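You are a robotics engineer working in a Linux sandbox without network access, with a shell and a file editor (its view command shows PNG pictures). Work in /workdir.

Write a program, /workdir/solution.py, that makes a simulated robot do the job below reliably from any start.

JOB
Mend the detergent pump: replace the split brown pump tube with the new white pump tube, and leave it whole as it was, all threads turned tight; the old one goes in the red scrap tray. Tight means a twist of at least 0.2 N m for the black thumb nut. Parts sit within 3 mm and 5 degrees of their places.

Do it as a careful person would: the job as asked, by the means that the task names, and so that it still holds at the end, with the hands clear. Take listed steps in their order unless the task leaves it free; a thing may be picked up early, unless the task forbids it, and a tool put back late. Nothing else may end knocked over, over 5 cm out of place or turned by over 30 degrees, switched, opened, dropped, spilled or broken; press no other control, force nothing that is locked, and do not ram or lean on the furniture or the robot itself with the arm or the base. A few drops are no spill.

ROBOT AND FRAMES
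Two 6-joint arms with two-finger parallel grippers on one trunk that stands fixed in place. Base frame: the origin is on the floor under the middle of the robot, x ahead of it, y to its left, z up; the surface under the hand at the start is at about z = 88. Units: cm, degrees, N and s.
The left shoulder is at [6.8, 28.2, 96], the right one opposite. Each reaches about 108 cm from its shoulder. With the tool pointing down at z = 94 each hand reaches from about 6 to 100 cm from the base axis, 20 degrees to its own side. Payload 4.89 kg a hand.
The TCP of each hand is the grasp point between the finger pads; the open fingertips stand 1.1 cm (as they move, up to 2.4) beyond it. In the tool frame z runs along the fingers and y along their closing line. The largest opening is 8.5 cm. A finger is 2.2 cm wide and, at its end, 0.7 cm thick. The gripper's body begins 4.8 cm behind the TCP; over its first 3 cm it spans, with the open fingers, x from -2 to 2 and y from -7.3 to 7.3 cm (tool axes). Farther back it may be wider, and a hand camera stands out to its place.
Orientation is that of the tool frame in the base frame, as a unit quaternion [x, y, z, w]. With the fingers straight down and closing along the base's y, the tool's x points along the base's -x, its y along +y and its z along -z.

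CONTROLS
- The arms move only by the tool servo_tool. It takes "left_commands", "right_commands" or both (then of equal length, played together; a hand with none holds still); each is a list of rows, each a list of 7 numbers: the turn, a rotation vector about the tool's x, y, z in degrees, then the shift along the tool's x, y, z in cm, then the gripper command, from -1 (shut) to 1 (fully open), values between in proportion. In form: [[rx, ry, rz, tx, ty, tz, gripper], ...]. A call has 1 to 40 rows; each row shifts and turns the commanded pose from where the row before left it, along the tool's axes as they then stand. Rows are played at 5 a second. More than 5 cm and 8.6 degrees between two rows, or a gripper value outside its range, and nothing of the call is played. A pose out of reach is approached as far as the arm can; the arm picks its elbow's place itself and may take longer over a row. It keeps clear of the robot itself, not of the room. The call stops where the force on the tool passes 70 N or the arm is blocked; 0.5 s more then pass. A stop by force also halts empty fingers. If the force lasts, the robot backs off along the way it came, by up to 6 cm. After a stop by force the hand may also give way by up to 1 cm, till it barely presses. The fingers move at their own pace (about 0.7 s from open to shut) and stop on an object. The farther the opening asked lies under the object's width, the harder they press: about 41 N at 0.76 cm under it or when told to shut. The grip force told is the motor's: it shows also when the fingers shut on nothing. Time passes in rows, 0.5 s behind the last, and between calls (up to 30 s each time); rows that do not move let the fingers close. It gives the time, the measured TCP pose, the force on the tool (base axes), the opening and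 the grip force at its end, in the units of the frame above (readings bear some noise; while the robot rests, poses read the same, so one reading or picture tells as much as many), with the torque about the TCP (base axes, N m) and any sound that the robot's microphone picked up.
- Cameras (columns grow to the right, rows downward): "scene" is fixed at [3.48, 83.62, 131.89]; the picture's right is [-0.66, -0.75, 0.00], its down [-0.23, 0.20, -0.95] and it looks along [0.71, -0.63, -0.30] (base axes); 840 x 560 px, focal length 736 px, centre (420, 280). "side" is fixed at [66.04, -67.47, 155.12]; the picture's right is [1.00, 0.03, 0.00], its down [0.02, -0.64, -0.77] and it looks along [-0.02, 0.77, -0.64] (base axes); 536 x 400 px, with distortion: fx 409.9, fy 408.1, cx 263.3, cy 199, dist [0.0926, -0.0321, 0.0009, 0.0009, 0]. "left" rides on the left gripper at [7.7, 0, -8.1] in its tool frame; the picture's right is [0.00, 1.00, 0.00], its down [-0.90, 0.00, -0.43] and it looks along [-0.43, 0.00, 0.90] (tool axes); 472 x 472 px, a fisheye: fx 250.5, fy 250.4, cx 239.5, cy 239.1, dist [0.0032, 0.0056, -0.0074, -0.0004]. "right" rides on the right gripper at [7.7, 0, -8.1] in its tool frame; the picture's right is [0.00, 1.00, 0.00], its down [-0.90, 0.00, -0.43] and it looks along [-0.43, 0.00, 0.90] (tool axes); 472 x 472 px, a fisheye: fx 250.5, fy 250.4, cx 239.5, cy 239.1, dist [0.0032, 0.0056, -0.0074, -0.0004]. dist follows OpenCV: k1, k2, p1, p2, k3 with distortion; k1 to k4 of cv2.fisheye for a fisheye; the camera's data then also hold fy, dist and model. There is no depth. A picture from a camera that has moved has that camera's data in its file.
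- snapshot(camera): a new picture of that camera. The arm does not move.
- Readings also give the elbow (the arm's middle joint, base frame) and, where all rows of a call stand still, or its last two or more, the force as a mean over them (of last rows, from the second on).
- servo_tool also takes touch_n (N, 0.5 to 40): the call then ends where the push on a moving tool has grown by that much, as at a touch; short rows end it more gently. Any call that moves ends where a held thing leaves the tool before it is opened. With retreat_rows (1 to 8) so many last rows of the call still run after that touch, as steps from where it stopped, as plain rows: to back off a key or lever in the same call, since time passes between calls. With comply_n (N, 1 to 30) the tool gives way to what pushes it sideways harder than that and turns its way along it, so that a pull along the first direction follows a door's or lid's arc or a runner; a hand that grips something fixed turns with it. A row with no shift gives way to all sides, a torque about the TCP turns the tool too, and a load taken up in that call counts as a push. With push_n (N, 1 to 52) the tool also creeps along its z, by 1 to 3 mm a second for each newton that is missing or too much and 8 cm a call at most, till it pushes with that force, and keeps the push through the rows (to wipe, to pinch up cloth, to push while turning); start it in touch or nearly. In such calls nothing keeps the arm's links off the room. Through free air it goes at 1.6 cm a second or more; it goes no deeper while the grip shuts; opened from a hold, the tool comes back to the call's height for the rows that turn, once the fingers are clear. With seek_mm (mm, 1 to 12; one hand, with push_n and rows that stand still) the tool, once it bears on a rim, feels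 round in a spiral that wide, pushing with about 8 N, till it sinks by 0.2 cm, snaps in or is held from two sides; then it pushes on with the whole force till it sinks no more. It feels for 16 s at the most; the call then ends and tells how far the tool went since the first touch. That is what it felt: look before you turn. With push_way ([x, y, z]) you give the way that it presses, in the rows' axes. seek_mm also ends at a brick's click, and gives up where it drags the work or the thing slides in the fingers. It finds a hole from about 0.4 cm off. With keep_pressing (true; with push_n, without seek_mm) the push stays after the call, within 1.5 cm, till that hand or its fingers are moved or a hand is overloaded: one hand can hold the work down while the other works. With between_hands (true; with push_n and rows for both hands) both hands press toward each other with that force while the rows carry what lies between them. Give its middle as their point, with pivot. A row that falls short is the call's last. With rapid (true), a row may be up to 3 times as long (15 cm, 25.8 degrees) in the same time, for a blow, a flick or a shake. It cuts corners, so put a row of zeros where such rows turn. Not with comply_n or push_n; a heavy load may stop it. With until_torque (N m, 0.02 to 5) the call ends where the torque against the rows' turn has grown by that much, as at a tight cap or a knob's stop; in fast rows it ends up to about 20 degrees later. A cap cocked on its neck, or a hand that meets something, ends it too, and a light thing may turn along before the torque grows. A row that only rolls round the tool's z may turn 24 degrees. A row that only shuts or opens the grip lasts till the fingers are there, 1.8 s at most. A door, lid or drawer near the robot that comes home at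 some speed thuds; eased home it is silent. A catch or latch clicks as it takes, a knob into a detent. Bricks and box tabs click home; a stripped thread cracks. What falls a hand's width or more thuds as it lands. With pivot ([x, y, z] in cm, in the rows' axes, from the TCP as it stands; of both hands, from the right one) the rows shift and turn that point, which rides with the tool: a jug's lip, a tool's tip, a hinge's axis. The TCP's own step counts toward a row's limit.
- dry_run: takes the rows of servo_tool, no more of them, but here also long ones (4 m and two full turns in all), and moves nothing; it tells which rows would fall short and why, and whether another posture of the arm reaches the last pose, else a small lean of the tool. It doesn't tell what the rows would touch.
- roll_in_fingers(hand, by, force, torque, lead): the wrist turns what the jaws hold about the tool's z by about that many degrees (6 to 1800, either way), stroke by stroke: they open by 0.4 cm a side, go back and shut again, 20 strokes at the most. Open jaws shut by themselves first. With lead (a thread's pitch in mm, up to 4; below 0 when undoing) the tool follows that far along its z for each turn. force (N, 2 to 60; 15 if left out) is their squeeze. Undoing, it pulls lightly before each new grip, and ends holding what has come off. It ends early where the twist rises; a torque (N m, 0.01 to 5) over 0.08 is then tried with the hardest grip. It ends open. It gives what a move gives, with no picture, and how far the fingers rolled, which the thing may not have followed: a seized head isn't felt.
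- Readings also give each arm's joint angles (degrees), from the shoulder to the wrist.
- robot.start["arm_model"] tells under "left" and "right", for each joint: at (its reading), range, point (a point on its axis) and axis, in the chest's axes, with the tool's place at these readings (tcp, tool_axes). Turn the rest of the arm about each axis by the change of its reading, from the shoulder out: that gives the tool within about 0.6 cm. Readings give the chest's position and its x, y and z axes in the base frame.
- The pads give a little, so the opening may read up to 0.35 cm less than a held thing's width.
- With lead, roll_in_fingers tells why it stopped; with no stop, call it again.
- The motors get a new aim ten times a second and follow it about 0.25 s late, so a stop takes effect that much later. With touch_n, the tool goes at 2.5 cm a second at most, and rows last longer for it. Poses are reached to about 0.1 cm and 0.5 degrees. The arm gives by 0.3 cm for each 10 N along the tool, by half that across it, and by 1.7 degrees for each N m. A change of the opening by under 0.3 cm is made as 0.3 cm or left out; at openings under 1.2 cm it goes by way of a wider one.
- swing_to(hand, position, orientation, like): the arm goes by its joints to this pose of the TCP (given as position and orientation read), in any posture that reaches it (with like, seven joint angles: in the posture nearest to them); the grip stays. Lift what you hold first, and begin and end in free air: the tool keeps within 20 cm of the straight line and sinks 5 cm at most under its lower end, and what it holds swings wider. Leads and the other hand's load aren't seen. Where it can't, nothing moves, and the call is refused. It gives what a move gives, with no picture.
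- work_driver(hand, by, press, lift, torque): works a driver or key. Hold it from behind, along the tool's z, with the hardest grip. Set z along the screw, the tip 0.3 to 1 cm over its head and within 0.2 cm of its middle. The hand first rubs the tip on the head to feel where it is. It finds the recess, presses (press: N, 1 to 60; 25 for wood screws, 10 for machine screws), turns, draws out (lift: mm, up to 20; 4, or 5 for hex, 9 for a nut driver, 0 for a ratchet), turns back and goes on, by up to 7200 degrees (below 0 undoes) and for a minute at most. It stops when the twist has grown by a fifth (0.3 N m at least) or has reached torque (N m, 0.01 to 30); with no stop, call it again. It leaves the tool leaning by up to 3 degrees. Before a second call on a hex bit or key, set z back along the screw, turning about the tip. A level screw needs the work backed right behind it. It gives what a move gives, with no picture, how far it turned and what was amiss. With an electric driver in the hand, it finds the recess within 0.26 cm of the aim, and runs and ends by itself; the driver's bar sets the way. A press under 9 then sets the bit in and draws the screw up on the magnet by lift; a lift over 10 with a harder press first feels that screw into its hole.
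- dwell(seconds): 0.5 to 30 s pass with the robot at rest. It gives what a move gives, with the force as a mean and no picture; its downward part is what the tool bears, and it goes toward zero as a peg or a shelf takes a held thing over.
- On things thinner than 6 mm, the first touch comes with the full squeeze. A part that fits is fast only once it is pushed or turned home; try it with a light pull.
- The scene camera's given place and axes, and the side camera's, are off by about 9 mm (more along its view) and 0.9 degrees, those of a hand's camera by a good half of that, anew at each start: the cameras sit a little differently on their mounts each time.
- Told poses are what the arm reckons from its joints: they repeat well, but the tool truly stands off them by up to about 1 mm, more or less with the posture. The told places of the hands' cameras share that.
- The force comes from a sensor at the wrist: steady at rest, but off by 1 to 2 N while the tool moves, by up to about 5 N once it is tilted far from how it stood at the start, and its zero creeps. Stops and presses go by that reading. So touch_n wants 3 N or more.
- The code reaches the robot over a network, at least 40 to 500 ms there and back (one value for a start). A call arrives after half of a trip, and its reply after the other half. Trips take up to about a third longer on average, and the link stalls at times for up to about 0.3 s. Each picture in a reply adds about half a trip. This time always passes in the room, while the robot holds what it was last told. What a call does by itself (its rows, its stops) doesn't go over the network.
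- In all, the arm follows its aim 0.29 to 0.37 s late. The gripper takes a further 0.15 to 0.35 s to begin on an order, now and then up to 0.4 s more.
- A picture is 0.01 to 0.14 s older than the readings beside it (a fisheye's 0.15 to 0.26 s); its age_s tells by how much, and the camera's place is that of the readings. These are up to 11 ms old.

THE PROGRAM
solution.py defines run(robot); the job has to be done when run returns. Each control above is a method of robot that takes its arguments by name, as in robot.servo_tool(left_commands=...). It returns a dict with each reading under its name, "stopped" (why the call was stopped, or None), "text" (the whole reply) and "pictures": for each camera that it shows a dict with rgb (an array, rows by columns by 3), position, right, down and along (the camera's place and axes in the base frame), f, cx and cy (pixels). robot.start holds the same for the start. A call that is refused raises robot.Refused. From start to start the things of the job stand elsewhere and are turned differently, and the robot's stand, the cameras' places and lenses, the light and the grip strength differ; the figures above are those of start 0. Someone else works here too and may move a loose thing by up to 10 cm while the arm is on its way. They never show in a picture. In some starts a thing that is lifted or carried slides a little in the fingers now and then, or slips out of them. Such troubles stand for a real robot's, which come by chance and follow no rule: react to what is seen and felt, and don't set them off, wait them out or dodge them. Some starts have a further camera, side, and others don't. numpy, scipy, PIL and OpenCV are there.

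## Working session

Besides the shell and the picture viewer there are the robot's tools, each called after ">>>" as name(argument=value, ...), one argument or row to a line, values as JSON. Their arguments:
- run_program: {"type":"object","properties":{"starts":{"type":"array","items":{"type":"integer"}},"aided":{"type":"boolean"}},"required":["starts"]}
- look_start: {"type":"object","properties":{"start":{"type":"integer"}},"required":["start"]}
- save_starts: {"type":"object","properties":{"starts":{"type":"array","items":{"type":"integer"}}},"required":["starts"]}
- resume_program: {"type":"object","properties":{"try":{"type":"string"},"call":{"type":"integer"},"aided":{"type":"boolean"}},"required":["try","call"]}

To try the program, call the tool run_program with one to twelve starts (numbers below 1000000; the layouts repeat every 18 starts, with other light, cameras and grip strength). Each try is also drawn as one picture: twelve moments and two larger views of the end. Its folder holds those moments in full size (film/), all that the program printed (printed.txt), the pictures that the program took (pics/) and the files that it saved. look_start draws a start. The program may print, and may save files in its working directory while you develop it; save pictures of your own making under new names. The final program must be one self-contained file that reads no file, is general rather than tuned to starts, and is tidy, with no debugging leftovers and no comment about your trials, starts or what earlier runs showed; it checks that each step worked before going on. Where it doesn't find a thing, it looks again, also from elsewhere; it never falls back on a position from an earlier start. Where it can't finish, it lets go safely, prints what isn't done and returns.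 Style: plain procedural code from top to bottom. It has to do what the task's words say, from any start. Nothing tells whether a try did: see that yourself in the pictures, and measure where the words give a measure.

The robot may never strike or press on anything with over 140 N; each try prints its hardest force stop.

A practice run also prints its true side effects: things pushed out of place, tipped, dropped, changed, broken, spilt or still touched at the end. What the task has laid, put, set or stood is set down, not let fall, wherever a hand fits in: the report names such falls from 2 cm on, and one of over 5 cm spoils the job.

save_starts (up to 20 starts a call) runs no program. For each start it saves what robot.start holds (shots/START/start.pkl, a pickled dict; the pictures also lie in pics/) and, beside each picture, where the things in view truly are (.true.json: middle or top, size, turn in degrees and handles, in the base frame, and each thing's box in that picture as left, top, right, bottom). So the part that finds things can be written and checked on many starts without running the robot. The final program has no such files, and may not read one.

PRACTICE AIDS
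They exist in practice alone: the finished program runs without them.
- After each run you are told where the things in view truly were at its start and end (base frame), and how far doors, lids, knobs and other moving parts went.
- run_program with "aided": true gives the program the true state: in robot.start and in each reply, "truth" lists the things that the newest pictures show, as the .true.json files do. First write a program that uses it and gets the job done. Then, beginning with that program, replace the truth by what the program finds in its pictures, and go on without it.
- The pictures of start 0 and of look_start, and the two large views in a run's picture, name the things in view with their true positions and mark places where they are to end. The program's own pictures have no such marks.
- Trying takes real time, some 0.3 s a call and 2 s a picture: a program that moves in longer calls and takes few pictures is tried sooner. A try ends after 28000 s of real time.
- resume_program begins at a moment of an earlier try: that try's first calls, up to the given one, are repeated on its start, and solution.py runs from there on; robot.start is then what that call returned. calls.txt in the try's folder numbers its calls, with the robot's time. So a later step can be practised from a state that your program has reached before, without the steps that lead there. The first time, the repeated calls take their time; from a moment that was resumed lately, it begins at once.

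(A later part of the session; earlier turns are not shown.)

View /workdir/pics/a.png

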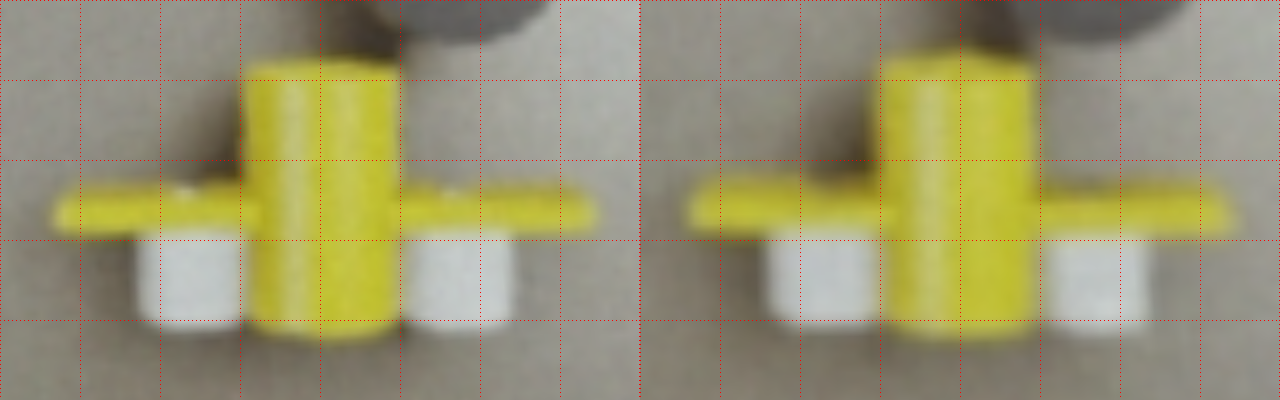

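```bash
cd /workdir; wc -l src/*.py; cat src/10_frames.py src/20_shapes.py
```

```text
   83 src/10_frames.py
  118 src/20_shapes.py
  201 src/30_seeing.py
  118 src/40_motion.py
  143 src/50_finding.py
  221 src/60_handling.py
   58 src/70_job.py
  942 total
"""Mend the detergent pump: take it apart, change the tube, put it together again.

Lengths are in cm and angles in degrees; a pose is a 4 x 4 matrix. Every part has its frame at the
middle of its underside (the pump and the tubes: on the shaft's axis), with y toward the tube's bow.
"""
from types import SimpleNamespace

import cv2
import numpy as np
from numpy.linalg import inv, norm
from scipy.optimize import least_squares
from scipy.spatial.transform import Rotation

COUNTER = 88.0
SIDES = {'left': 1, 'right': -1}


class Trouble(Exception):
    """A step that can't be done."""


class Slipped(Exception):
    """The held part has left the fingers."""


# ---------------------------------------------------------------- poses

def frame(place=(0, 0, 0), turn=(0, 0, 0)):
    pose = np.eye(4)
    pose[:3, :3] = Rotation.from_rotvec(turn, degrees=True).as_matrix()
    pose[:3, 3] = place
    return pose


def level(place, yaw):
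    return frame(place, (0, 0, yaw))


def raised(pose, by):
    return frame((0, 0, by)) @ pose


def at_height(pose, z):
    return raised(pose, z - pose[2, 3])


def carry(pose, points):
    return points @ pose[:3, :3].T + pose[:3, 3]


def turn_of(pose):
    return Rotation.from_matrix(pose[:3, :3]).as_rotvec(degrees=True)


def yaw_of(pose):
    return np.degrees(np.arctan2(pose[1, 0] - pose[0, 1], pose[0, 0] + pose[1, 1]))


def tilt_of(pose):
    return np.degrees(np.arccos(np.clip(pose[2, 2], -1, 1)))


def wrapped(angle):
    return (angle + 180) % 360 - 180


def apart(a, b):
    """Level distance between two poses."""
    return norm(a[:2, 3] - b[:2, 3])


def near(a, b, distance, angle):
    return norm(a[:3, 3] - b[:3, 3]) < distance and norm(turn_of(inv(a) @ b)) < angle


DOWN = frame(turn=(0, 180, 0))


def tool_at(place, yaw, pitch=0):
    """The tool pointing down; at yaw 0 its camera is on the robot's side of the fingers."""
    return level(place, yaw) @ DOWN @ frame(turn=(0, pitch, 0))


# ---------------------------------------------------------------- shapes of the things
# A piece is a pair: samples of its edges (point, direction, radius of the rounding, whose sign
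# picks the side) and a function that is below zero inside it.

def samples(points, directions, rounding):
    edges = np.c_[points, directions, np.full(len(points), float(rounding))]
    return np.r_[edges, edges * [1, 1, 1, 1, 1, 1, -1]] if rounding else edges


def line(a, b, rounding=0):
    run = np.subtract(b, a, dtype=float)
    count = int(norm(run) / 0.4) + 1
    shares = (np.arange(count)[:, None] + 0.5) / count
    return samples(a + shares * run, np.tile(run / norm(run), (count, 1)), rounding)


def arc(x, y, z, radius, span=360, rounding=0):
    count = int(np.radians(span) * (radius / 0.4 + 1))
    a = np.radians(span) * (np.arange(count) + 0.5) / count
    return samples(np.c_[x + radius * np.cos(a), y + radius * np.sin(a), z + 0 * a],
                   np.c_[-np.sin(a), np.cos(a), 0 * a], rounding)


def u_line(radius, end, z, rounding=0):
    legs = [line((x, end, z), (x, 0, z), rounding) for x in (-radius, radius)]
    return np.concatenate([arc(0, 0, z, radius, 180, rounding), *legs])


def u_radius(p):
    return np.hypot(p[..., 0], np.maximum(p[..., 1], 0))


def block(xs, ys, zs, rounding=0):
    ends = np.sort([xs, ys, zs], axis=1) + [rounding, -rounding]
    corners = np.array(list(np.ndindex(2, 2, 2)))
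    edges = [line(ends[range(3), a], ends[range(3), b], rounding)
             for a in corners for b in corners if (b - a).sum() == 1 == abs(b - a).sum()]

    def depth(p):
        out = abs(p - ends.mean(1)) - np.ptp(ends, axis=1) / 2
        return norm(np.maximum(out, 0), axis=-1) + np.minimum(out.max(-1), 0) - rounding
    return np.concatenate(edges), depth


def peg(x, radius, low, high):
    edges = np.r_[arc(x, 0, low, radius), arc(x, 0, high, radius), line((x, 0, low), (x, 0, high), radius)]
    return edges, lambda p: np.maximum.reduce([np.hypot(p[..., 0] - x, p[..., 1]) - radius, low - p[..., 2], p[..., 2] - high])


def u_wall(inner, outer, end, low, high):
    edges = np.concatenate([u_line(r, end, z) for r in (inner, outer) for z in (low, high)])
    return edges, lambda p: np.maximum.reduce([inner - u_radius(p), u_radius(p) - outer, end - p[..., 1], low - p[..., 2], p[..., 2] - high])


def u_hose(radius, end, z, thickness):
    return u_line(radius, end, z, thickness), lambda p: np.maximum(np.hypot(u_radius(p) - radius, p[..., 2] - z) - thickness, end - p[..., 1])


def circles(z, radius, *xs):
    """Rings that show but hide nothing."""
    return np.concatenate([arc(x, 0, z, radius) for x in xs]), None


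def thing(pieces, colour, spots, **facts):
    return SimpleNamespace(edges=np.concatenate([edges for edges, _ in pieces]), solids=[s for _, s in pieces if s],
                           colour=colour, spots=np.array(spots, float), **facts)


def tube(colour):
    return thing([u_hose(3.0, -4.72, 0.56, 0.54), block((-3.98, 3.98), (-6.13, -4.72), (0, 1.23)),
                  block((-1.09, 1.09), (-6.08, -4.92), (1.0, 3.44), 0.15)],
                 colour, [*u_line(3.0, -4.5, 0.6)[::4, :3], (-0.5, -5.5, 3.3), (0.5, -5.5, 3.3)],
                 least_match=0.68, least_colour=0.5, repeat=360, middle=(0, -2, 0), room=7,
                 seat=frame((0, 0, 5.2)), way_in=[(-0.12, 2.6), (-0.12, 1.4), (0.05, 1.4), (0.05, -0.5)],
                 grip=(0, -5.5, 3.85), width=1.2)


def nut(x):
    return thing([peg(0, 1.31, 0.43, 1.5), circles(1.5, 0.34, 0)], 'black', arc(0, 0, 1.5, 0.85)[::2, :3],
                 least_match=0.7, least_colour=0, repeat=0, middle=(0, 0, 0), room=3.5,
                 seat=frame((x, 0, 7.6)), way_in=[(0, 1.4), (0, -0.5)], grip=(0, 0, 2.65), width=2.6)


COLOURS = {  # ranges of hue, saturation and value
    'blue': [((95, 45, 50), (122, 255, 255))],
    'red': [((0, 110, 60), (10, 255, 255)), ((170, 110, 60), (180, 255, 255))],
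    'brown': [((5, 70, 35), (26, 255, 255))],
    'yellow': [((20, 70, 70), (40, 255, 255))],
    'black': [((0, 0, 0), (180, 255, 115))],
    'white': [((0, 0, 90), (180, 60, 255))],
    'clear': [((0, 0, 60), (180, 110, 255))],
}
# spots: points that have the thing's colour. least_match, least_colour: what a picture must bear out.
# repeat: the turn after which it looks the same (0: round). middle, room: the disc it needs on the counter.
# seat: its place in the pump. way_in: (y, z) points that lead to it. grip, width: where the fingers take it.
THINGS = {
    'pump': thing([block((-6.58, 6.58), (-9.97, 5.57), (0.23, 5.2), 0.5), u_wall(3.65, 4.4, -4.6, 5.2, 7.2)]
                  + [piece for s in (-1, 1) for piece in (peg(5.2 * s, 0.83, 5.2, 7.2), peg(5.2 * s, 0.29, 7.2, 9.0),
                                                          block((0.83 * s, 2.0 * s), (-7.08, -6.16), (5.2, 6.0)))],
                  'blue', [(x, -9, 5) for x in (-5.5, -2, 2, 5.5)] + [(x, y, 5) for x in (-5.5, 5.5) for y in (-7.5, -6)],
                  least_match=0.45, least_colour=0.2, repeat=360, middle=(0, -2.2, 0), room=15),
    'tray': thing([block((-7.5, 7.5), (-8.5, 8.5), (0, 2.8), 0.3)], 'red', arc(0, 0, 1.5, 5.5)[::8, :3],
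                  least_match=0.55, least_colour=0.7, repeat=180, middle=(0, 0, 0), room=11.5),
    'old tube': tube('brown'),
    'new tube': tube('white'),
    'rotor': thing([peg(0, 0.94, 0, 3.2), circles(3.2, 0.41, 0), block((-3.3, 3.3), (-0.76, 0.76), (1.35, 1.6))],
                   'yellow', [(x, 0, 1.6) for x in (-2.8, -2.3, 2.3, 2.8)] + [(0, y, 3.2) for y in (-0.7, 0.7)],
                   least_match=0.6, least_colour=0.3, repeat=180, middle=(0, 0, 0), room=4,
                   seat=frame((0, 0, 5.2)), way_in=[(0, 3), (0, -0.5)], grip=(0, 0, 3.7), width=1.9),
    'cover': thing([block((-6.4, 6.4), (-4.6, 4.6), (0, 0.4)), circles(0.4, 0.33, -5.2, 5.2), circles(2.2, 1.58, 0)],
                   'clear', arc(0, 0, 0.4, 3.5)[::4, :3],
                   least_match=0.5, least_colour=0, repeat=180, middle=(0, 0, 0), room=8.3,
                   seat=frame((0, 0, 7.2)), way_in=[(0, 2.4), (0, -0.5)], grip=(0, 0, 2.95), width=3.2),
    'first nut': nut(5.2),
    'second nut': nut(-5.2),
}
```

```bash
cd /workdir; cat src/30_seeing.py src/40_motion.py
```

```text
# ---------------------------------------------------------------- finding shapes in a hand camera's picture
# A scene is a list of (shape, pose) pairs.

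MOUNT = frame((7.7, 0, -8.1)) @ frame(turn=(0, -25.5, 0)) @ frame(turn=(0, 0, 90))


def camera_of(view):
    return view.tool @ view.mount


def pixels(view, points):
    p = carry(inv(camera_of(view)), points)
    off = np.hypot(p[..., 0], p[..., 1]) + 1e-9
    angle, lens = np.arctan2(off, p[..., 2]), view.lens
    scale = angle * np.polyval([*lens['dist'][::-1], 1], angle ** 2) / off
    return np.stack([lens['cx'] + lens['f'] * scale * p[..., 0], lens['cy'] + lens['fy'] * scale * p[..., 1]], -1)


def sample(image, at):
    return cv2.remap(image, at.astype(np.float32), None, cv2.INTER_LINEAR)


def make_view(picture, tool, mount, opening):
    view = SimpleNamespace(rgb=picture['rgb'].astype(np.float32), hsv=cv2.cvtColor(picture['rgb'], cv2.COLOR_RGB2HSV),
                           lens=picture, tool=tool, mount=mount, opening=opening)
    view.field = np.zeros(view.rgb.shape[:2], np.uint8)
    view.field[6:-6, 6:-6] = 1
    view.field[np.hypot(*(np.indices(view.field.shape) - view.field.shape[0] / 2)) > 255] = 0
    view.clear = view.field.copy()
    half, tip = opening / 2, 2.5 - 1.3 * (opening / 8.5) ** 3
    for y in np.arange(-7.5, 7.5, 0.1):
        out = abs(y + 0.05) - half
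        end = -4.4 if out < -2.6 else tip - 4.6 if out < -0.15 else tip if out < 1.1 else tip - 2.0 - 0.75 * out
        corners = [(x, y + dy, z) for x in (-1.4, 1.4) for dy in (0, 0.1) for z in (-9, -5, end)]
        cv2.fillConvexPoly(view.clear, cv2.convexHull(pixels(view, carry(tool, np.array(corners))).astype(np.int32)), 0)
    return view


def colour_mask(view, colour):
    return np.float32(sum(cv2.inRange(view.hsv, low, high) > 0 for low, high in COLOURS[colour]))


def edge_directions(image):
    """Per pixel, the doubled angle of the edge's normal as a vector; short where the edge is faint."""
    gx, gy = (cv2.Sobel(image, -1, *order, scale=1 / 8) for order in ((1, 0), (0, 1)))
    tensor = np.dstack([(gx * gx - gy * gy).mean(2), (2 * gx * gy).mean(2)])
    return tensor / (norm(tensor, axis=2, keepdims=True) + 5)


def outline(edges, pose, eye):
    """Where the edges of a shape at this pose are seen from the eye."""
    points, along, rounding = carry(pose, edges[:, :3]), edges[:, 3:6] @ pose[:3, :3].T, edges[:, 6:]
    across = np.cross(along, points - eye)
    distance = norm(across, axis=1, keepdims=True) + 1e-9
    across, sine = across / distance, np.clip(rounding / distance, -0.9, 0.9)
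    return points + rounding * (across * np.sqrt(1 - sine ** 2) - sine * np.cross(across, along)), along


def hidden(points, eye, scene):
    way = (eye - points) / norm(eye - points, axis=1, keepdims=True)
    rays = points[:, None] + way[:, None] * np.r_[0, 0.08, 0.16, np.arange(0.3, 9, 0.2)][:, None]
    covered = np.zeros(len(points), bool)
    for thing, pose in scene:
        local = carry(inv(pose), rays)
        for depth in thing.solids:
            covered |= (depth(local) < -0.015).any(1)
    return covered


def in_picture(view, points):
    """Which points are in the picture and not behind the gripper."""
    at = pixels(view, points)[None]
    local = carry(inv(view.tool), points)
    between_fingers = (abs(local[:, 1]) < view.opening / 2 - 0.15) & (local[:, 2] > -2)
    return np.where(between_fingers, sample(view.field, at)[0], sample(view.clear, at)[0]) > 0


def edges_of(scene):
    return np.concatenate([np.c_[carry(pose, t.edges[:, :3]), t.edges[:, 3:6] @ pose[:3, :3].T, t.edges[:, 6]] for t, pose in scene])


def placed(scene, pose):
    return [(thing, pose @ offset) for thing, offset in scene]


def seen_edges(view, edges, pose):
    """Pixels of the edges and their normals in the picture."""
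    points, along = outline(edges, pose, camera_of(view)[:3, 3])
    at = pixels(view, points)
    normal = (pixels(view, points + 0.01 * along) - at)[:, ::-1] * [1, -1]
    return at, normal / (norm(normal, axis=1, keepdims=True) + 1e-9)


def nearest_edge(view, at, normal, reach):
    """How far along each normal the likeliest edge of the picture lies; nan where there is none."""
    steps = np.arange(-reach - 1.5, reach + 1.6, 0.5)
    across = at[:, None] + normal[:, None] * steps[:, None]
    profile = sum(sample(view.rgb, across + shift * normal[:, None, ::-1] * [1, -1]) for shift in (-1.2, 0, 1.2)) / 3
    slope = np.sqrt(((profile[:, 2:] - profile[:, :-2]) ** 2).mean(2))
    slope = (slope[:, 2:] + 2 * slope[:, 1:-1] + slope[:, :-2]) / 4
    before, here, after, steps = slope[:, :-2], slope[:, 1:-1], slope[:, 2:], steps[3:-3]
    peak = steps + 0.25 * (before - after) / np.minimum(before - 2 * here + after, -1e-6)
    merit = (here >= before) * (here > after) * (here > 2.5) * np.sqrt(here) * np.exp(-1.4 * (steps / reach) ** 2)
    best = np.arange(len(at)), merit.argmax(1)
    return np.where(merit[best] > 0, peak[best], np.nan)


def fit(view, scene, pose, spread, reach=0.4, others=()):
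    """Move the scene from this pose till its edges lie on the picture's.

    spread tells how far it may shift along and turn about its own axes, reach how far off an edge may be
    at first. Gives the pose and, as match, the share of the visible edges that the picture bears out.
    """
    eye, all_edges, spread = camera_of(view)[:3, 3], edges_of(scene), np.array(spread, float)
    reach *= view.lens['f'] / norm(pose[:3, 3] - eye)
    change, found = np.zeros(6), pose
    for turn, span in enumerate(np.geomspace(max(reach, 2), 2, 8).tolist() + [2, 2]):
        if turn % 4 == 0:
            points, along = outline(all_edges, found, eye)
            facing = norm(np.cross(along, points - eye), axis=1) > 0.25 * norm(points - eye, axis=1)
            exposed = facing & ~hidden(points, eye, placed(scene, found))
            visible = exposed & in_picture(view, points) & ~hidden(points, eye, others)
            edges = all_edges[visible]
            if len(edges) < 10:
                return SimpleNamespace(pose=pose, match=0.0, shown=0.0, colour=0.0)
        at, normal = seen_edges(view, edges, found)
        off = nearest_edge(view, at, normal, span)
        nudged = [pose @ frame(*(change + 1e-3 * d).reshape(2, 3)) for d in np.eye(6)]
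        slopes = np.array([((pixels(view, outline(edges, p, eye)[0]) - at) * normal).sum(1) / 1e-3 for p in nudged]).T
        weight, off, step = np.isfinite(off) / (0.3 * span) ** 2, np.nan_to_num(off), np.zeros(6)
        for _ in range(3):
            weighted = slopes.T * weight / (1 + ((off - slopes @ step) / (span / 3)) ** 2)
            step = np.linalg.solve(weighted @ slopes + np.diag(spread ** -2), weighted @ off - change / spread ** 2)
        change = change + step
        found = pose @ frame(*change.reshape(2, 3))
    at, normal = seen_edges(view, edges, found)
    doubled = np.c_[normal[:, 0] ** 2 - normal[:, 1] ** 2, 2 * normal.prod(1)]
    aligned = (sample(edge_directions(view.rgb), at[None])[0] * doubled).sum(1) > 0.35
    match = np.mean(aligned & (abs(nearest_edge(view, at, normal, 2)) < 1.2))
    main, offset = scene[0]
    spots = carry(found @ offset, main.spots)
    colours = sample(colour_mask(view, main.colour), pixels(view, spots)[None])[0][in_picture(view, spots)]
    return SimpleNamespace(pose=found, match=match, shown=visible.sum() / exposed.sum(), colour=colours.sum() / max(len(colours), 1))


def search(view, scene, centre, radius, count=4):
    """The likeliest upright poses of the scene at the centre's height, within radius of it.

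    The picture is laid flat at each height at which the scene has edges, and its plan is slid over them.
    """
    main, offset = scene[0]
    eye = np.array([0, 0, 40.0])
    points, along = outline(edges_of(scene), np.eye(4), eye)
    keep = np.flatnonzero((abs(along[:, 2]) < 0.5) & ~hidden(points, eye, scene))
    keep = keep[::len(keep) // 130 + 1]
    points, along, spots = points[keep], along[keep], carry(offset, main.spots)
    size = norm(np.r_[points, spots][:, :2], axis=1).max()
    cell = max(0.18, size / 40)
    inner, margin = 2 * int(radius / cell) + 1, int(size / cell) + 2
    axis = (np.arange(inner + 2 * margin) - margin - inner // 2) * cell
    x, y = np.meshgrid(centre[0] + axis, centre[1] + axis)
    smooth, mask = cv2.GaussianBlur(view.rgb, (0, 0), 0.8), colour_mask(view, main.colour)
    heights, spot_heights = np.round(points[:, 2] * 2) / 2, np.round(spots[:, 2])
    response, coloured = {}, {}
    for height in {*heights, *spot_heights}:
        at = pixels(view, np.dstack([x, y, 0 * x + centre[2] + height]))
        clear = cv2.erode(sample(view.clear, at), np.ones((3, 3)))
        coloured[height] = sample(mask, at) * clear * np.float32(0.5 / len(spots))
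        directions = cv2.GaussianBlur(edge_directions(sample(smooth, at)) * clear[..., None], (0, 0), 1) / len(points)
        response[height] = [directions @ np.float32([np.cos(a), np.sin(a)]) for a in np.arange(12) * np.pi / 6]
    best, best_yaw = np.full((inner, inner), -1, np.float32), np.zeros((inner, inner))
    for yaw in np.arange(0, main.repeat or 1, np.degrees(2 * cell / size)):
        bins = np.round((np.degrees(np.arctan2(along[:, 1], along[:, 0])) + yaw + 90) / 15).astype(int) % 12
        layers = [response[h][b] for h, b in zip(heights, bins)] + [coloured[h] for h in spot_heights]
        shifts = np.round(carry(level((0, 0, 0), yaw), np.r_[points, spots])[:, :2] / cell).astype(int) + margin
        score = np.zeros_like(best)
        for layer, (i, j) in zip(layers, shifts):
            score += layer[j:j + inner, i:i + inner]
        best_yaw[score > best] = yaw
        best = np.maximum(best, score)
    poses = []
    for _ in range(count):
        j, i = np.unravel_index(best.argmax(), best.shape)
        poses.append(level((x[0, i + margin], y[j + margin, 0], centre[2]), best_yaw[j, i]))
        cv2.circle(best, (int(i), int(j)), int(1 / cell), -1, -1)
    return poses


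def true_mount(views, poses, scene):
    """The camera's place on the hand that makes these sightings of one standing scene agree, and by how much they don't."""
    points = edges_of(scene)[::5, :3]
    seen = [carry(inv(camera_of(view)) @ pose, points) for view, pose in zip(views, poses)]

    def misfit(x):
        mount, true = MOUNT @ frame(x[:3], x[3:6]), carry(level((x[6], x[7], COUNTER), x[8]), points)
        gaps = np.concatenate([carry(view.tool @ mount, p) - true for view, p in zip(views, seen)])
        return np.r_[gaps.ravel() / np.sqrt(len(points)), 0.02 * x[:6]]
    best = least_squares(misfit, np.r_[np.zeros(6), poses[0][:2, 3], yaw_of(poses[0])])
    return MOUNT @ frame(best.x[:3], best.x[3:6]), norm(best.fun[:-6]) / np.sqrt(len(views))


# ---------------------------------------------------------------- moving the arms
# One hand works at a time. job.aim is its commanded pose, job.hold the pose of the held part in its tool frame.

def tool_now(job):
    turn = Rotation.from_quat(job.reading[job.hand + '_orientation']).as_rotvec(degrees=True)
    return frame(job.reading[job.hand + '_position'], turn)


def opening(job):
    return job.reading[job.hand + '_opening']


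def bearing(hand, place):
    """The yaw of a downward tool at this place when its wrist joint is in mid range."""
    x, y = place[0] - 6, place[1] - 42 * SIDES[hand]
    return np.degrees(np.arctan2(y, x) + SIDES[hand] * np.arcsin(min(1, 13.3 / np.hypot(x, y))))


def wrist_angle(hand, tool):
    return wrapped(yaw_of(tool @ DOWN) - bearing(hand, tool[:3, 3]))


def ceiling(hand, place):
    """How high a downward tool can get over this place."""
    out = np.sqrt(np.maximum(0, (place[0] - 6) ** 2 + (place[1] - 42 * SIDES[hand]) ** 2 - 13.3 ** 2)) - 10
    return 71.5 + np.sqrt(np.maximum(0, 81.68 ** 2 - out ** 2))


def rows_to(job, end, step):
    """Rows for a straight move, turning the way round that keeps the wrist joint within its range."""
    places = np.array([job.aim[:3, 3], end[:3, 3]])
    yaws = np.array([bearing(job.hand, p[:3, 3]) + wrist_angle(job.hand, p) for p in (job.aim, end)])
    leans = np.array([turn_of(inv(tool_at((0, 0, 0), y)) @ p) for y, p in zip(yaws, (job.aim, end))])
    count = int(max(norm(places[1] - places[0]) / step, (abs(yaws[1] - yaws[0]) + norm(leans[1] - leans[0])) / 8)) + 1
    rows, before = [], job.aim
    for share in np.arange(1, count + 1) / count:
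        mix = np.array([1 - share, share])
        change = inv(before) @ tool_at(mix @ places, mix @ yaws) @ frame(turn=mix @ leans)
        turn, shift = turn_of(change).round(1), change[:3, 3].round(2)
        rows.append([*turn.tolist(), *shift.tolist(), job.grip])
        before = before @ frame(shift, turn)
    return rows


def settle(job):
    """Let the arm come to rest and make sure that the fingers still have their part."""
    job.reading = job.robot.dwell(seconds=0.5)
    if job.held and opening(job) < THINGS[job.held].width - 0.7:
        raise Slipped


def play(job, rows, **options):
    """Play rows and keep track of the commanded pose. Tells whether all of them were played."""
    for first in range(0, len(rows), 40):
        job.reading = job.robot.servo_tool(**{job.hand + '_commands': rows[first:first + 40]}, **options)
        if job.reading['stopped'] or 'push_n' in options or 'out of reach' in job.reading['text']:
            job.aim = tool_now(job)
            settle(job)
            return False
    for row in rows:
        job.aim = job.aim @ frame(row[3:6], row[:3])
    return True


def move(job, pose, step=4.0):
    if not play(job, rows_to(job, pose, step)) and not near(job.aim, pose, 1, 5):
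        raise Trouble(f"the {job.hand} hand can't get to {pose[:3, 3].round(1)}")
    miss = inv(job.aim) @ tool_now(job)
    job.aim = job.aim @ frame(0.25 * miss[:3, 3], 0.25 * turn_of(miss))


def touches(job, pose, gently=True):
    """Move toward the pose; tells whether something stopped the hand on the way."""
    return not play(job, rows_to(job, pose, 0.15 if gently else 0.5), touch_n=3.5 if gently else 6)


def roll(job, by, pitch=0.0, **options):
    angles = np.linspace(0, by, int(abs(by) / 23.5) + 2)
    steps = zip(np.diff(angles.round(1)).tolist(), np.diff((pitch * angles / 360).round(2)).tolist())
    return play(job, [[0, 0, turn, 0, 0, shift, job.grip] for turn, shift in steps], **options)


def set_opening(job, width):
    job.grip = float(np.clip(width / 4.25 - 1, -1, 1))
    play(job, [[0, 0, 0, 0, 0, 0, job.grip]])


def aloft(job, tool):
    """The pose raised till the fingers and their part pass over the pump."""
    points = [(0, 0, 2.4), *(carry(job.hold, THINGS[job.held].edges[:, :3]) if job.held else ())]
    lift = max(0, COUNTER + 10.8 - carry(tool, np.array(points))[:, 2].min())
    return at_height(tool, min(tool[2, 3] + lift, ceiling(job.hand, tool[:3, 3])))


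def rise(job):
    above = aloft(job, job.aim)
    if above[2, 3] > job.aim[2, 3] + 0.5:
        move(job, above, 1.5)


def travel(job, pose):
    """Go up and across to above this pose."""
    rise(job)
    move(job, aloft(job, pose))


def rest(job):
    travel(job, tool_at((36, 41 * SIDES[job.hand], COUNTER + 20), 0))


def use(job, hand):
    """Take the working hand out of the way and go on with this one."""
    if hand != job.hand:
        rest(job)
        job.hand, job.grip = hand, 1.0
        job.aim = tool_now(job)
```

```bash
cd /workdir; cat src/50_finding.py src/60_handling.py src/70_job.py
```

```text
# ---------------------------------------------------------------- keeping track of the things
# job.poses holds where the loose things were last seen, job.mounted the parts on the pump, in the pump's frame.

PLOT = np.stack(np.meshgrid(np.arange(24, 90, 0.5), np.arange(-50, 62, 0.5), COUNTER), -1)[:, :, 0]
PADS = frame((0, 0, 1.5))


def scene_of(job, name):
    parts = job.mounted if name == 'pump' else {}
    return [(THINGS[name], np.eye(4))] + [(THINGS[part], seat) for part, seat in parts.items()]


def middle_of(job, name):
    return carry(job.poses[name], np.array(THINGS[name].middle))


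def look(job):
    """A view from the resting hand. It also tells anew how the held part sits in the fingers."""
    settle(job)
    picture = job.robot.snapshot(camera=job.hand)['pictures'][job.hand]
    tool = tool_now(job)
    tool[:3, :3] = Rotation.from_matrix(np.c_[picture['right'], picture['down'], picture['along']] @ MOUNT[:3, :3].T).as_matrix()
    view = make_view(picture, tool, job.mounts.get(job.hand, MOUNT), opening(job))
    if job.held:
        part, pads = THINGS[job.held], tool @ PADS
        fits = [fit(view, [(part, inv(PADS) @ job.hold)], pads @ frame((0, 0, slid)), (0.05, 0.05, 0.5, 1.5, 4, 1)) for slid in (0, 0.5, 1)]
        best = max(fits, key=lambda found: found.match)
        if best.match >= 0.5:
            job.hold = inv(tool) @ best.pose @ inv(PADS) @ job.hold
    return view


def look_from(job, x, y):
    place = np.array([x, y, COUNTER + 20.0])
    while ceiling(job.hand, place) < place[2]:
        place[:2] += 0.02 * ((6, 42 * SIDES[job.hand]) - place[:2])
    travel(job, tool_at(place, bearing(job.hand, place)))
    return look(job)


def sighting(job, view, name, radius=13):
    """The best fit of the thing in this view, within radius of the hand, or None."""
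    thing, scene = THINGS[name], scene_of(job, name)
    others = [(THINGS[job.held], view.tool @ job.hold)] if job.held not in (None, 'cover') else []
    if job.hand not in job.mounts:
        heights, count, spread = np.arange(-1.8, 1.9, 0.6), 2, (1, 1, 0.7, 1, 1, 3)
    elif 'tube' in name:
        heights, count, spread = [0.4], 4, (0.5, 0.5, 0.5, 5, 5, 4)
    else:
        heights, count, spread = [0], 4, (0.5, 0.5, 0.03, 0.1, 0.1, 3)
    starts = [pose for height in heights for pose in search(view, scene, (*view.tool[:2, 3], COUNTER + height), radius, count)]
    if name in job.poses:
        starts.append(level((*job.poses[name][:2, 3], COUNTER + np.mean(heights)), yaw_of(job.poses[name])))
    twins = [pose for other, pose in job.poses.items() if other != name and THINGS[other].colour == thing.colour]
    fits = [fit(view, scene, pose, spread, 0.5, others) for pose in starts]
    fits = [found for found in fits if found.match >= thing.least_match and found.colour >= thing.least_colour
            and found.shown > 0.4 and all(apart(found.pose, twin) > 1.5 for twin in twins)]
    return max(fits, key=merit, default=None)


def merit(found):
    return found.match * found.shown ** 0.3


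def sighted(job, view, name, radius=13):
    """Tells whether the view shows the thing, and notes where."""
    found = sighting(job, view, name, radius)
    if found:
        turned = THINGS[name].repeat == 180 and abs(wrapped(yaw_of(found.pose) - yaw_of(job.poses[name]))) > 90
        job.poses[name] = found.pose @ level((0, 0, 0), 180 * turned)
    return bool(found)


def find(job, name):
    """Look for a thing that isn't where it was: all round that place, then all over this hand's side."""
    x, y, _ = middle_of(job, name)
    around = [(x - 3, y), (x - 12, y), (x - 3, y + 11), (x - 3, y - 11)]
    for place in around + [(x, y * SIDES[job.hand]) for x in (62, 46, 74) for y in (14, 40, -10)]:
        if sighted(job, look_from(job, *place), name, 22):
            return
    raise Trouble(f"the {name} can't be found")


def close_in(job, name, tool_pose):
    """Hover above tool_pose(), which depends on where the named thing is, till a look from there leaves it the same."""
    for _ in range(6):
        travel(job, tool_pose())
        if not sighted(job, look(job), name):
            find(job, name)
        elif near(job.aim, aloft(job, tool_pose()), 1, 6):
            return
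    raise Trouble(f"the {name} can't be seen steadily")


def bare_counter(view):
    """For each point of the plot, how far all round it the view shows plain counter."""
    plain = view.clear * (norm(edge_directions(cv2.GaussianBlur(view.rgb, (0, 0), 1.5)), axis=2) < 0.7)
    plain = np.pad(sample(cv2.erode(plain, np.ones((3, 3))), pixels(view, PLOT))[1:-1, 1:-1], 1)
    regions = cv2.connectedComponents(plain, connectivity=4)[1]
    largest = np.bincount(regions[plain > 0], minlength=1).argmax()
    return 0.5 * cv2.distanceTransform(plain * (regions == largest), cv2.DIST_L2, 5)


def survey(job):
    """Find the pump, the new tube and the tray, and map where the counter is bare."""
    seen = {'pump': [], 'new tube': [], 'tray': []}
    for x in (62, 48, 72):
        for hand in ('right', 'left'):
            use(job, hand)
            job.bare = np.maximum(job.bare, bare_counter(look(job)))
            for y in (38, 14):
                view = look_from(job, x, y * SIDES[hand])
                job.bare = np.maximum(job.bare, bare_counter(view))
                for name, fits in seen.items():
                    fits.extend(filter(None, [sighting(job, view, name, 28)]))
        if all(seen.values()):
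            job.poses = {name: max(fits, key=merit).pose for name, fits in seen.items()}
            return
    raise Trouble('not found: ' + ', '.join(name for name, fits in seen.items() if not fits))


def calibrate(job, name):
    """Learn how the camera sits on this hand by seeing a standing thing from several sides."""
    for _ in range(3):
        views, poses = [], []
        for ahead, aside, wrist, pitch in ((-8, 5, 0, -10), (-8, -5, 0, -10), (0, 0, -120, 0), (0, 0, 0, 0), (0, 0, 120, 0)):
            middle = middle_of(job, name)
            over = level((*middle[:2], COUNTER + 13), bearing(job.hand, middle))
            travel(job, over @ tool_at((ahead, aside, 0), wrist, pitch))
            view = look(job)
            if sighted(job, view, name, 18):
                views.append(view)
                poses.append(job.poses[name])
        if len(views) < 4:
            find(job, name)
            continue
        mount, misfit = true_mount(views, poses, scene_of(job, name))
        if misfit < 0.25:
            job.mounts[job.hand] = mount
            return
    raise Trouble(f"the {job.hand} camera's views of the {name} don't agree")


# ---------------------------------------------------------------- taking and putting parts

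PITCH = 0.1
TURNS = 6
STROKE = 320
TIGHT = 0.35


def handy(job, name, pose):
    """A round part may as well be turned to suit the wrist."""
    return pose if THINGS[name].repeat else level(pose[:3, 3], bearing(job.hand, pose[:3, 3]))


def pose_of(job, name):
    return handy(job, name, job.poses['pump'] @ job.mounted[name] if name in job.mounted else job.poses[name])


def seat_of(job, name, above=0):
    return handy(job, name, job.poses['pump'] @ raised(THINGS[name].seat, above))


def grip_of(job, name):
    """The tool's pose for taking the part, the way round that the wrist can also bring to the part's seat."""
    poses = [pose_of(job, name)] + [seat_of(job, name)] * (name != 'old tube')
    grips = [[pose @ tool_at(THINGS[name].grip, yaw) for pose in poses] for yaw in (0, 180)]
    return min(grips, key=lambda tools: max(abs(wrist_angle(job.hand, tool)) for tool in tools))[0]


def grasp(job, name):
    width = THINGS[name].width
    for _ in range(4):
        set_opening(job, 8.5)
        close_in(job, 'pump' if name in job.mounted else name, lambda: grip_of(job, name))
        tool = grip_of(job, name)
        set_opening(job, width + 1.6)
        move(job, at_height(tool, job.aim[2, 3]))
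        if not touches(job, tool, gently=False) or near(job.aim, tool, 0.4, 3):
            set_opening(job, 0)
            if abs(opening(job) - width) < 0.4:
                return
            set_opening(job, width + 1.6)
        rise(job)
    raise Trouble(f"the {name} can't be gripped")


def stroke(job, way, **options):
    """Take the nut anew and turn it through the wrist's range, way 1 down its thread, -1 up. Tells how far."""
    set_opening(job, 3.8)
    roll(job, wrist_angle(job.hand, job.aim) - way * STROKE / 2)
    set_opening(job, 0)
    roll(job, way * STROKE, PITCH, **options)
    return STROKE / 2 - way * wrist_angle(job.hand, job.aim)


def unscrew(job, name):
    """Turn the gripped nut up its thread till a light pull lifts it off."""
    turned = 0
    for _ in range(14):
        turned += stroke(job, -1)
        if turned > 360 * TURNS:
            start = job.aim
            if not touches(job, raised(start, 0.6)):
                return
            move(job, start)
    raise Trouble(f"the {name} doesn't come off")


def pick(job, name):
    grasp(job, name)
    job.hold = inv(grip_of(job, name)) @ pose_of(job, name)
    if 'nut' in name and name in job.mounted:
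        unscrew(job, name)
    job.held = name
    job.poses.pop(name, None)
    if job.mounted.pop(name, None) is not None:
        move(job, raised(job.aim, min(2, aloft(job, job.aim)[2, 3] - job.aim[2, 3])), 0.3)
    rise(job)


def release(job):
    """Open the fingers, lift the hand off and tell where the part was left."""
    name, job.held = job.held, None
    pose = tool_now(job) @ job.hold
    set_opening(job, THINGS[name].width + 1.6)
    rise(job)
    set_opening(job, 8.5)
    return pose


def gap_to(job, goal):
    return (inv(goal) @ tool_now(job) @ job.hold)[2, 3]


def lower(job, goal, way):
    """Lower the held part toward the goal through these (y, z) points of the goal's frame, till it bears."""
    tools = [goal @ frame((0, y, z)) @ inv(job.hold) for y, z in way]
    move(job, at_height(tools[0], job.aim[2, 3]))
    for number, tool in enumerate(tools):
        if touches(job, tool, gently=number > 0) and job.aim[2, 3] > tool[2, 3] + 0.25:
            break


def lying_at(job, middle, wrist=0):
    """The pose of the held part when it lies at this place."""
    yaw = bearing(job.hand, middle) + wrist + yaw_of(DOWN @ job.hold)
    return level(middle, yaw) @ inv(frame(THINGS[job.held].middle))


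def set_down(job, goal):
    """Put the held part down by touch. Tells whether it is seen lying there."""
    name = job.held
    lower(job, goal, [(0, 1.2), (0, -0.7)])
    if abs(gap_to(job, goal)) > 0.35:
        look(job)
        if abs(gap_to(job, goal)) > 0.45:
            rise(job)
            return False
    job.poses[name] = release(job)
    return sighted(job, look(job), name) and apart(job.poses[name], goal) < 1.5


def free_spot(job, name, hands):
    """The place on the bare counter, clear of everything and in these hands' reach, that is nearest to the pump."""
    room = THINGS[name].room
    free = job.bare >= room
    for hand in hands:
        free &= ceiling(hand, np.moveaxis(PLOT, 2, 0)) > COUNTER + 27
    for other in job.poses:
        free &= norm((PLOT - middle_of(job, other))[..., :2], axis=2) >= room + THINGS[other].room
    if not free.any():
        raise Trouble(f'there is no room for the {name}')
    spots = PLOT[free]
    return spots[(norm(spots - middle_of(job, 'pump'), axis=1) + 0.3 * spots[:, 0]).argmin()]


def park(job, name, wrist=0):
    spot = free_spot(job, name, SIDES if name == 'old tube' else [job.hand])
    travel(job, lying_at(job, spot, wrist) @ inv(job.hold))
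    look(job)
    done = set_down(job, lying_at(job, spot, wrist))
    if job.held:
        job.bare = np.minimum(job.bare, norm(PLOT - spot, axis=2))
    return done


def scrap(job, name):
    def goal():
        return lying_at(job, (*job.poses['tray'][:2, 3], COUNTER + 0.4))
    close_in(job, 'tray', lambda: goal() @ inv(job.hold))
    return set_down(job, goal())


def sits(job, name):
    """Tells whether a look shows the mounted part where it belongs. If not, it counts as loose again."""
    close_in(job, 'pump', lambda: grip_of(job, name))
    view, seat = look(job), pose_of(job, name)
    others = placed([item for item in scene_of(job, 'pump') if item[0] is not THINGS[name]], job.poses['pump'])
    found = fit(view, scene_of(job, name), seat, (0.1, 0.1, 0.1, 2, 2, 3), others=others)
    if found.match >= THINGS[name].least_match and near(found.pose, seat, 0.3, 5):
        return True
    del job.mounted[name]
    job.poses[name] = seat
    return False


def tighten(job, name):
    """Screw down a nut that stands on its thread. Tells whether it got tight, and not before its last turns."""
    grasp(job, name)
    turned = 0
    while turned + STROKE < 360 * TURNS - 100:
        by = stroke(job, 1, until_torque=0.2)
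        turned += by
        if by < STROKE - 10:
            break
    for _ in range(4):
        job.reading = job.robot.roll_in_fingers(hand=job.hand, by=900, force=40, torque=TIGHT, lead=10 * PITCH)
        turned += job.reading['fingers rolled']
        tight = 'torque asked for' in job.reading['text']
        if tight:
            break
    job.aim, job.mounted[name] = tool_now(job), THINGS[name].seat
    set_opening(job, THINGS[name].width + 1.6)
    rise(job)
    set_opening(job, 8.5)
    return tight and turned > 360 * (TURNS - 1.5)


def mount(job, name):
    """Put the held part in its place on the pump. Tells whether it sits there."""
    part, above = THINGS[name], TURNS * PITCH * ('nut' in name)
    if abs(wrist_angle(job.hand, seat_of(job, name) @ inv(job.hold))) > 170:
        park(job, name, 90)
        return False
    close_in(job, 'pump', lambda: seat_of(job, name, above) @ inv(job.hold))
    goal = seat_of(job, name, above)
    lower(job, goal, part.way_in)
    if gap_to(job, goal) > 0.35:
        play(job, [[0, 0, 0, 0, 0, 0, job.grip]] * 5, push_n=7, seek_mm=5)
    if abs(gap_to(job, goal)) > 0.35:
        rise(job)
        return False
    release(job)
    job.mounted[name] = raised(part.seat, above)
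    return (not above or tighten(job, name)) and sits(job, name)


def shift(job, name, put):
    """Take the part and put it, anew whenever it slips out or doesn't end where it should."""
    for _ in range(6):
        try:
            if job.held != name:
                pick(job, name)
            if put(job, name):
                return
        except Slipped:
            job.held, job.poses[name] = None, tool_now(job) @ job.hold
            set_opening(job, THINGS[name].width + 1.6)
            rise(job)
    raise Trouble(f"the {name} doesn't get to its place")


# ---------------------------------------------------------------- the job

TAKEN_OFF = ('first nut', 'second nut', 'cover', 'rotor', 'old tube')
PUT_ON = ('new tube', 'rotor', 'cover', 'first nut', 'second nut')


def best_hand(job, *names):
    return max(SIDES, key=lambda hand: min(ceiling(hand, middle_of(job, name)) for name in names))


def mend(job):
    survey(job)
    worker = best_hand(job, 'pump', 'new tube')
    use(job, worker)
    calibrate(job, 'pump')
    for name in TAKEN_OFF:
        shift(job, name, park)
        job.to_do.pop(0)

    use(job, best_hand(job, 'tray', 'old tube'))
    if job.hand not in job.mounts:
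        calibrate(job, 'old tube')
    shift(job, 'old tube', scrap)
    job.to_do.pop(0)

    use(job, worker)
    for name in PUT_ON:
        shift(job, name, mount)
        job.to_do.pop(0)


def let_go(job):
    """Put down what the hand still holds and take the hand away."""
    try:
        if job.held:
            park(job, job.held)
    except (Trouble, Slipped):
        pass
    job.held = None
    set_opening(job, opening(job) + 1.6)
    rest(job)


def run(robot):
    job = SimpleNamespace(robot=robot, reading=robot.start, hand='left', grip=1.0, held=None, hold=None, mounts={}, poses={},
                          mounted={name: THINGS[name].seat for name in TAKEN_OFF}, bare=np.zeros(PLOT.shape[:2]),
                          to_do=[f'take off the {name}' for name in TAKEN_OFF] + ['put the old tube in the tray']
                          + [f'put on the {name}' for name in PUT_ON])
    job.aim = tool_now(job)
    try:
        mend(job)
    except (Trouble, robot.Refused) as trouble:
        print(f'Stopped because {trouble}.')
    try:
        let_go(job)
    except (Trouble, robot.Refused) as trouble:
        print(f'The hand is not clear because {trouble}.')
    print('Not done: ' + ', '.join(job.to_do) + '.' if job.to_do else 'The pump is mended.')
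```

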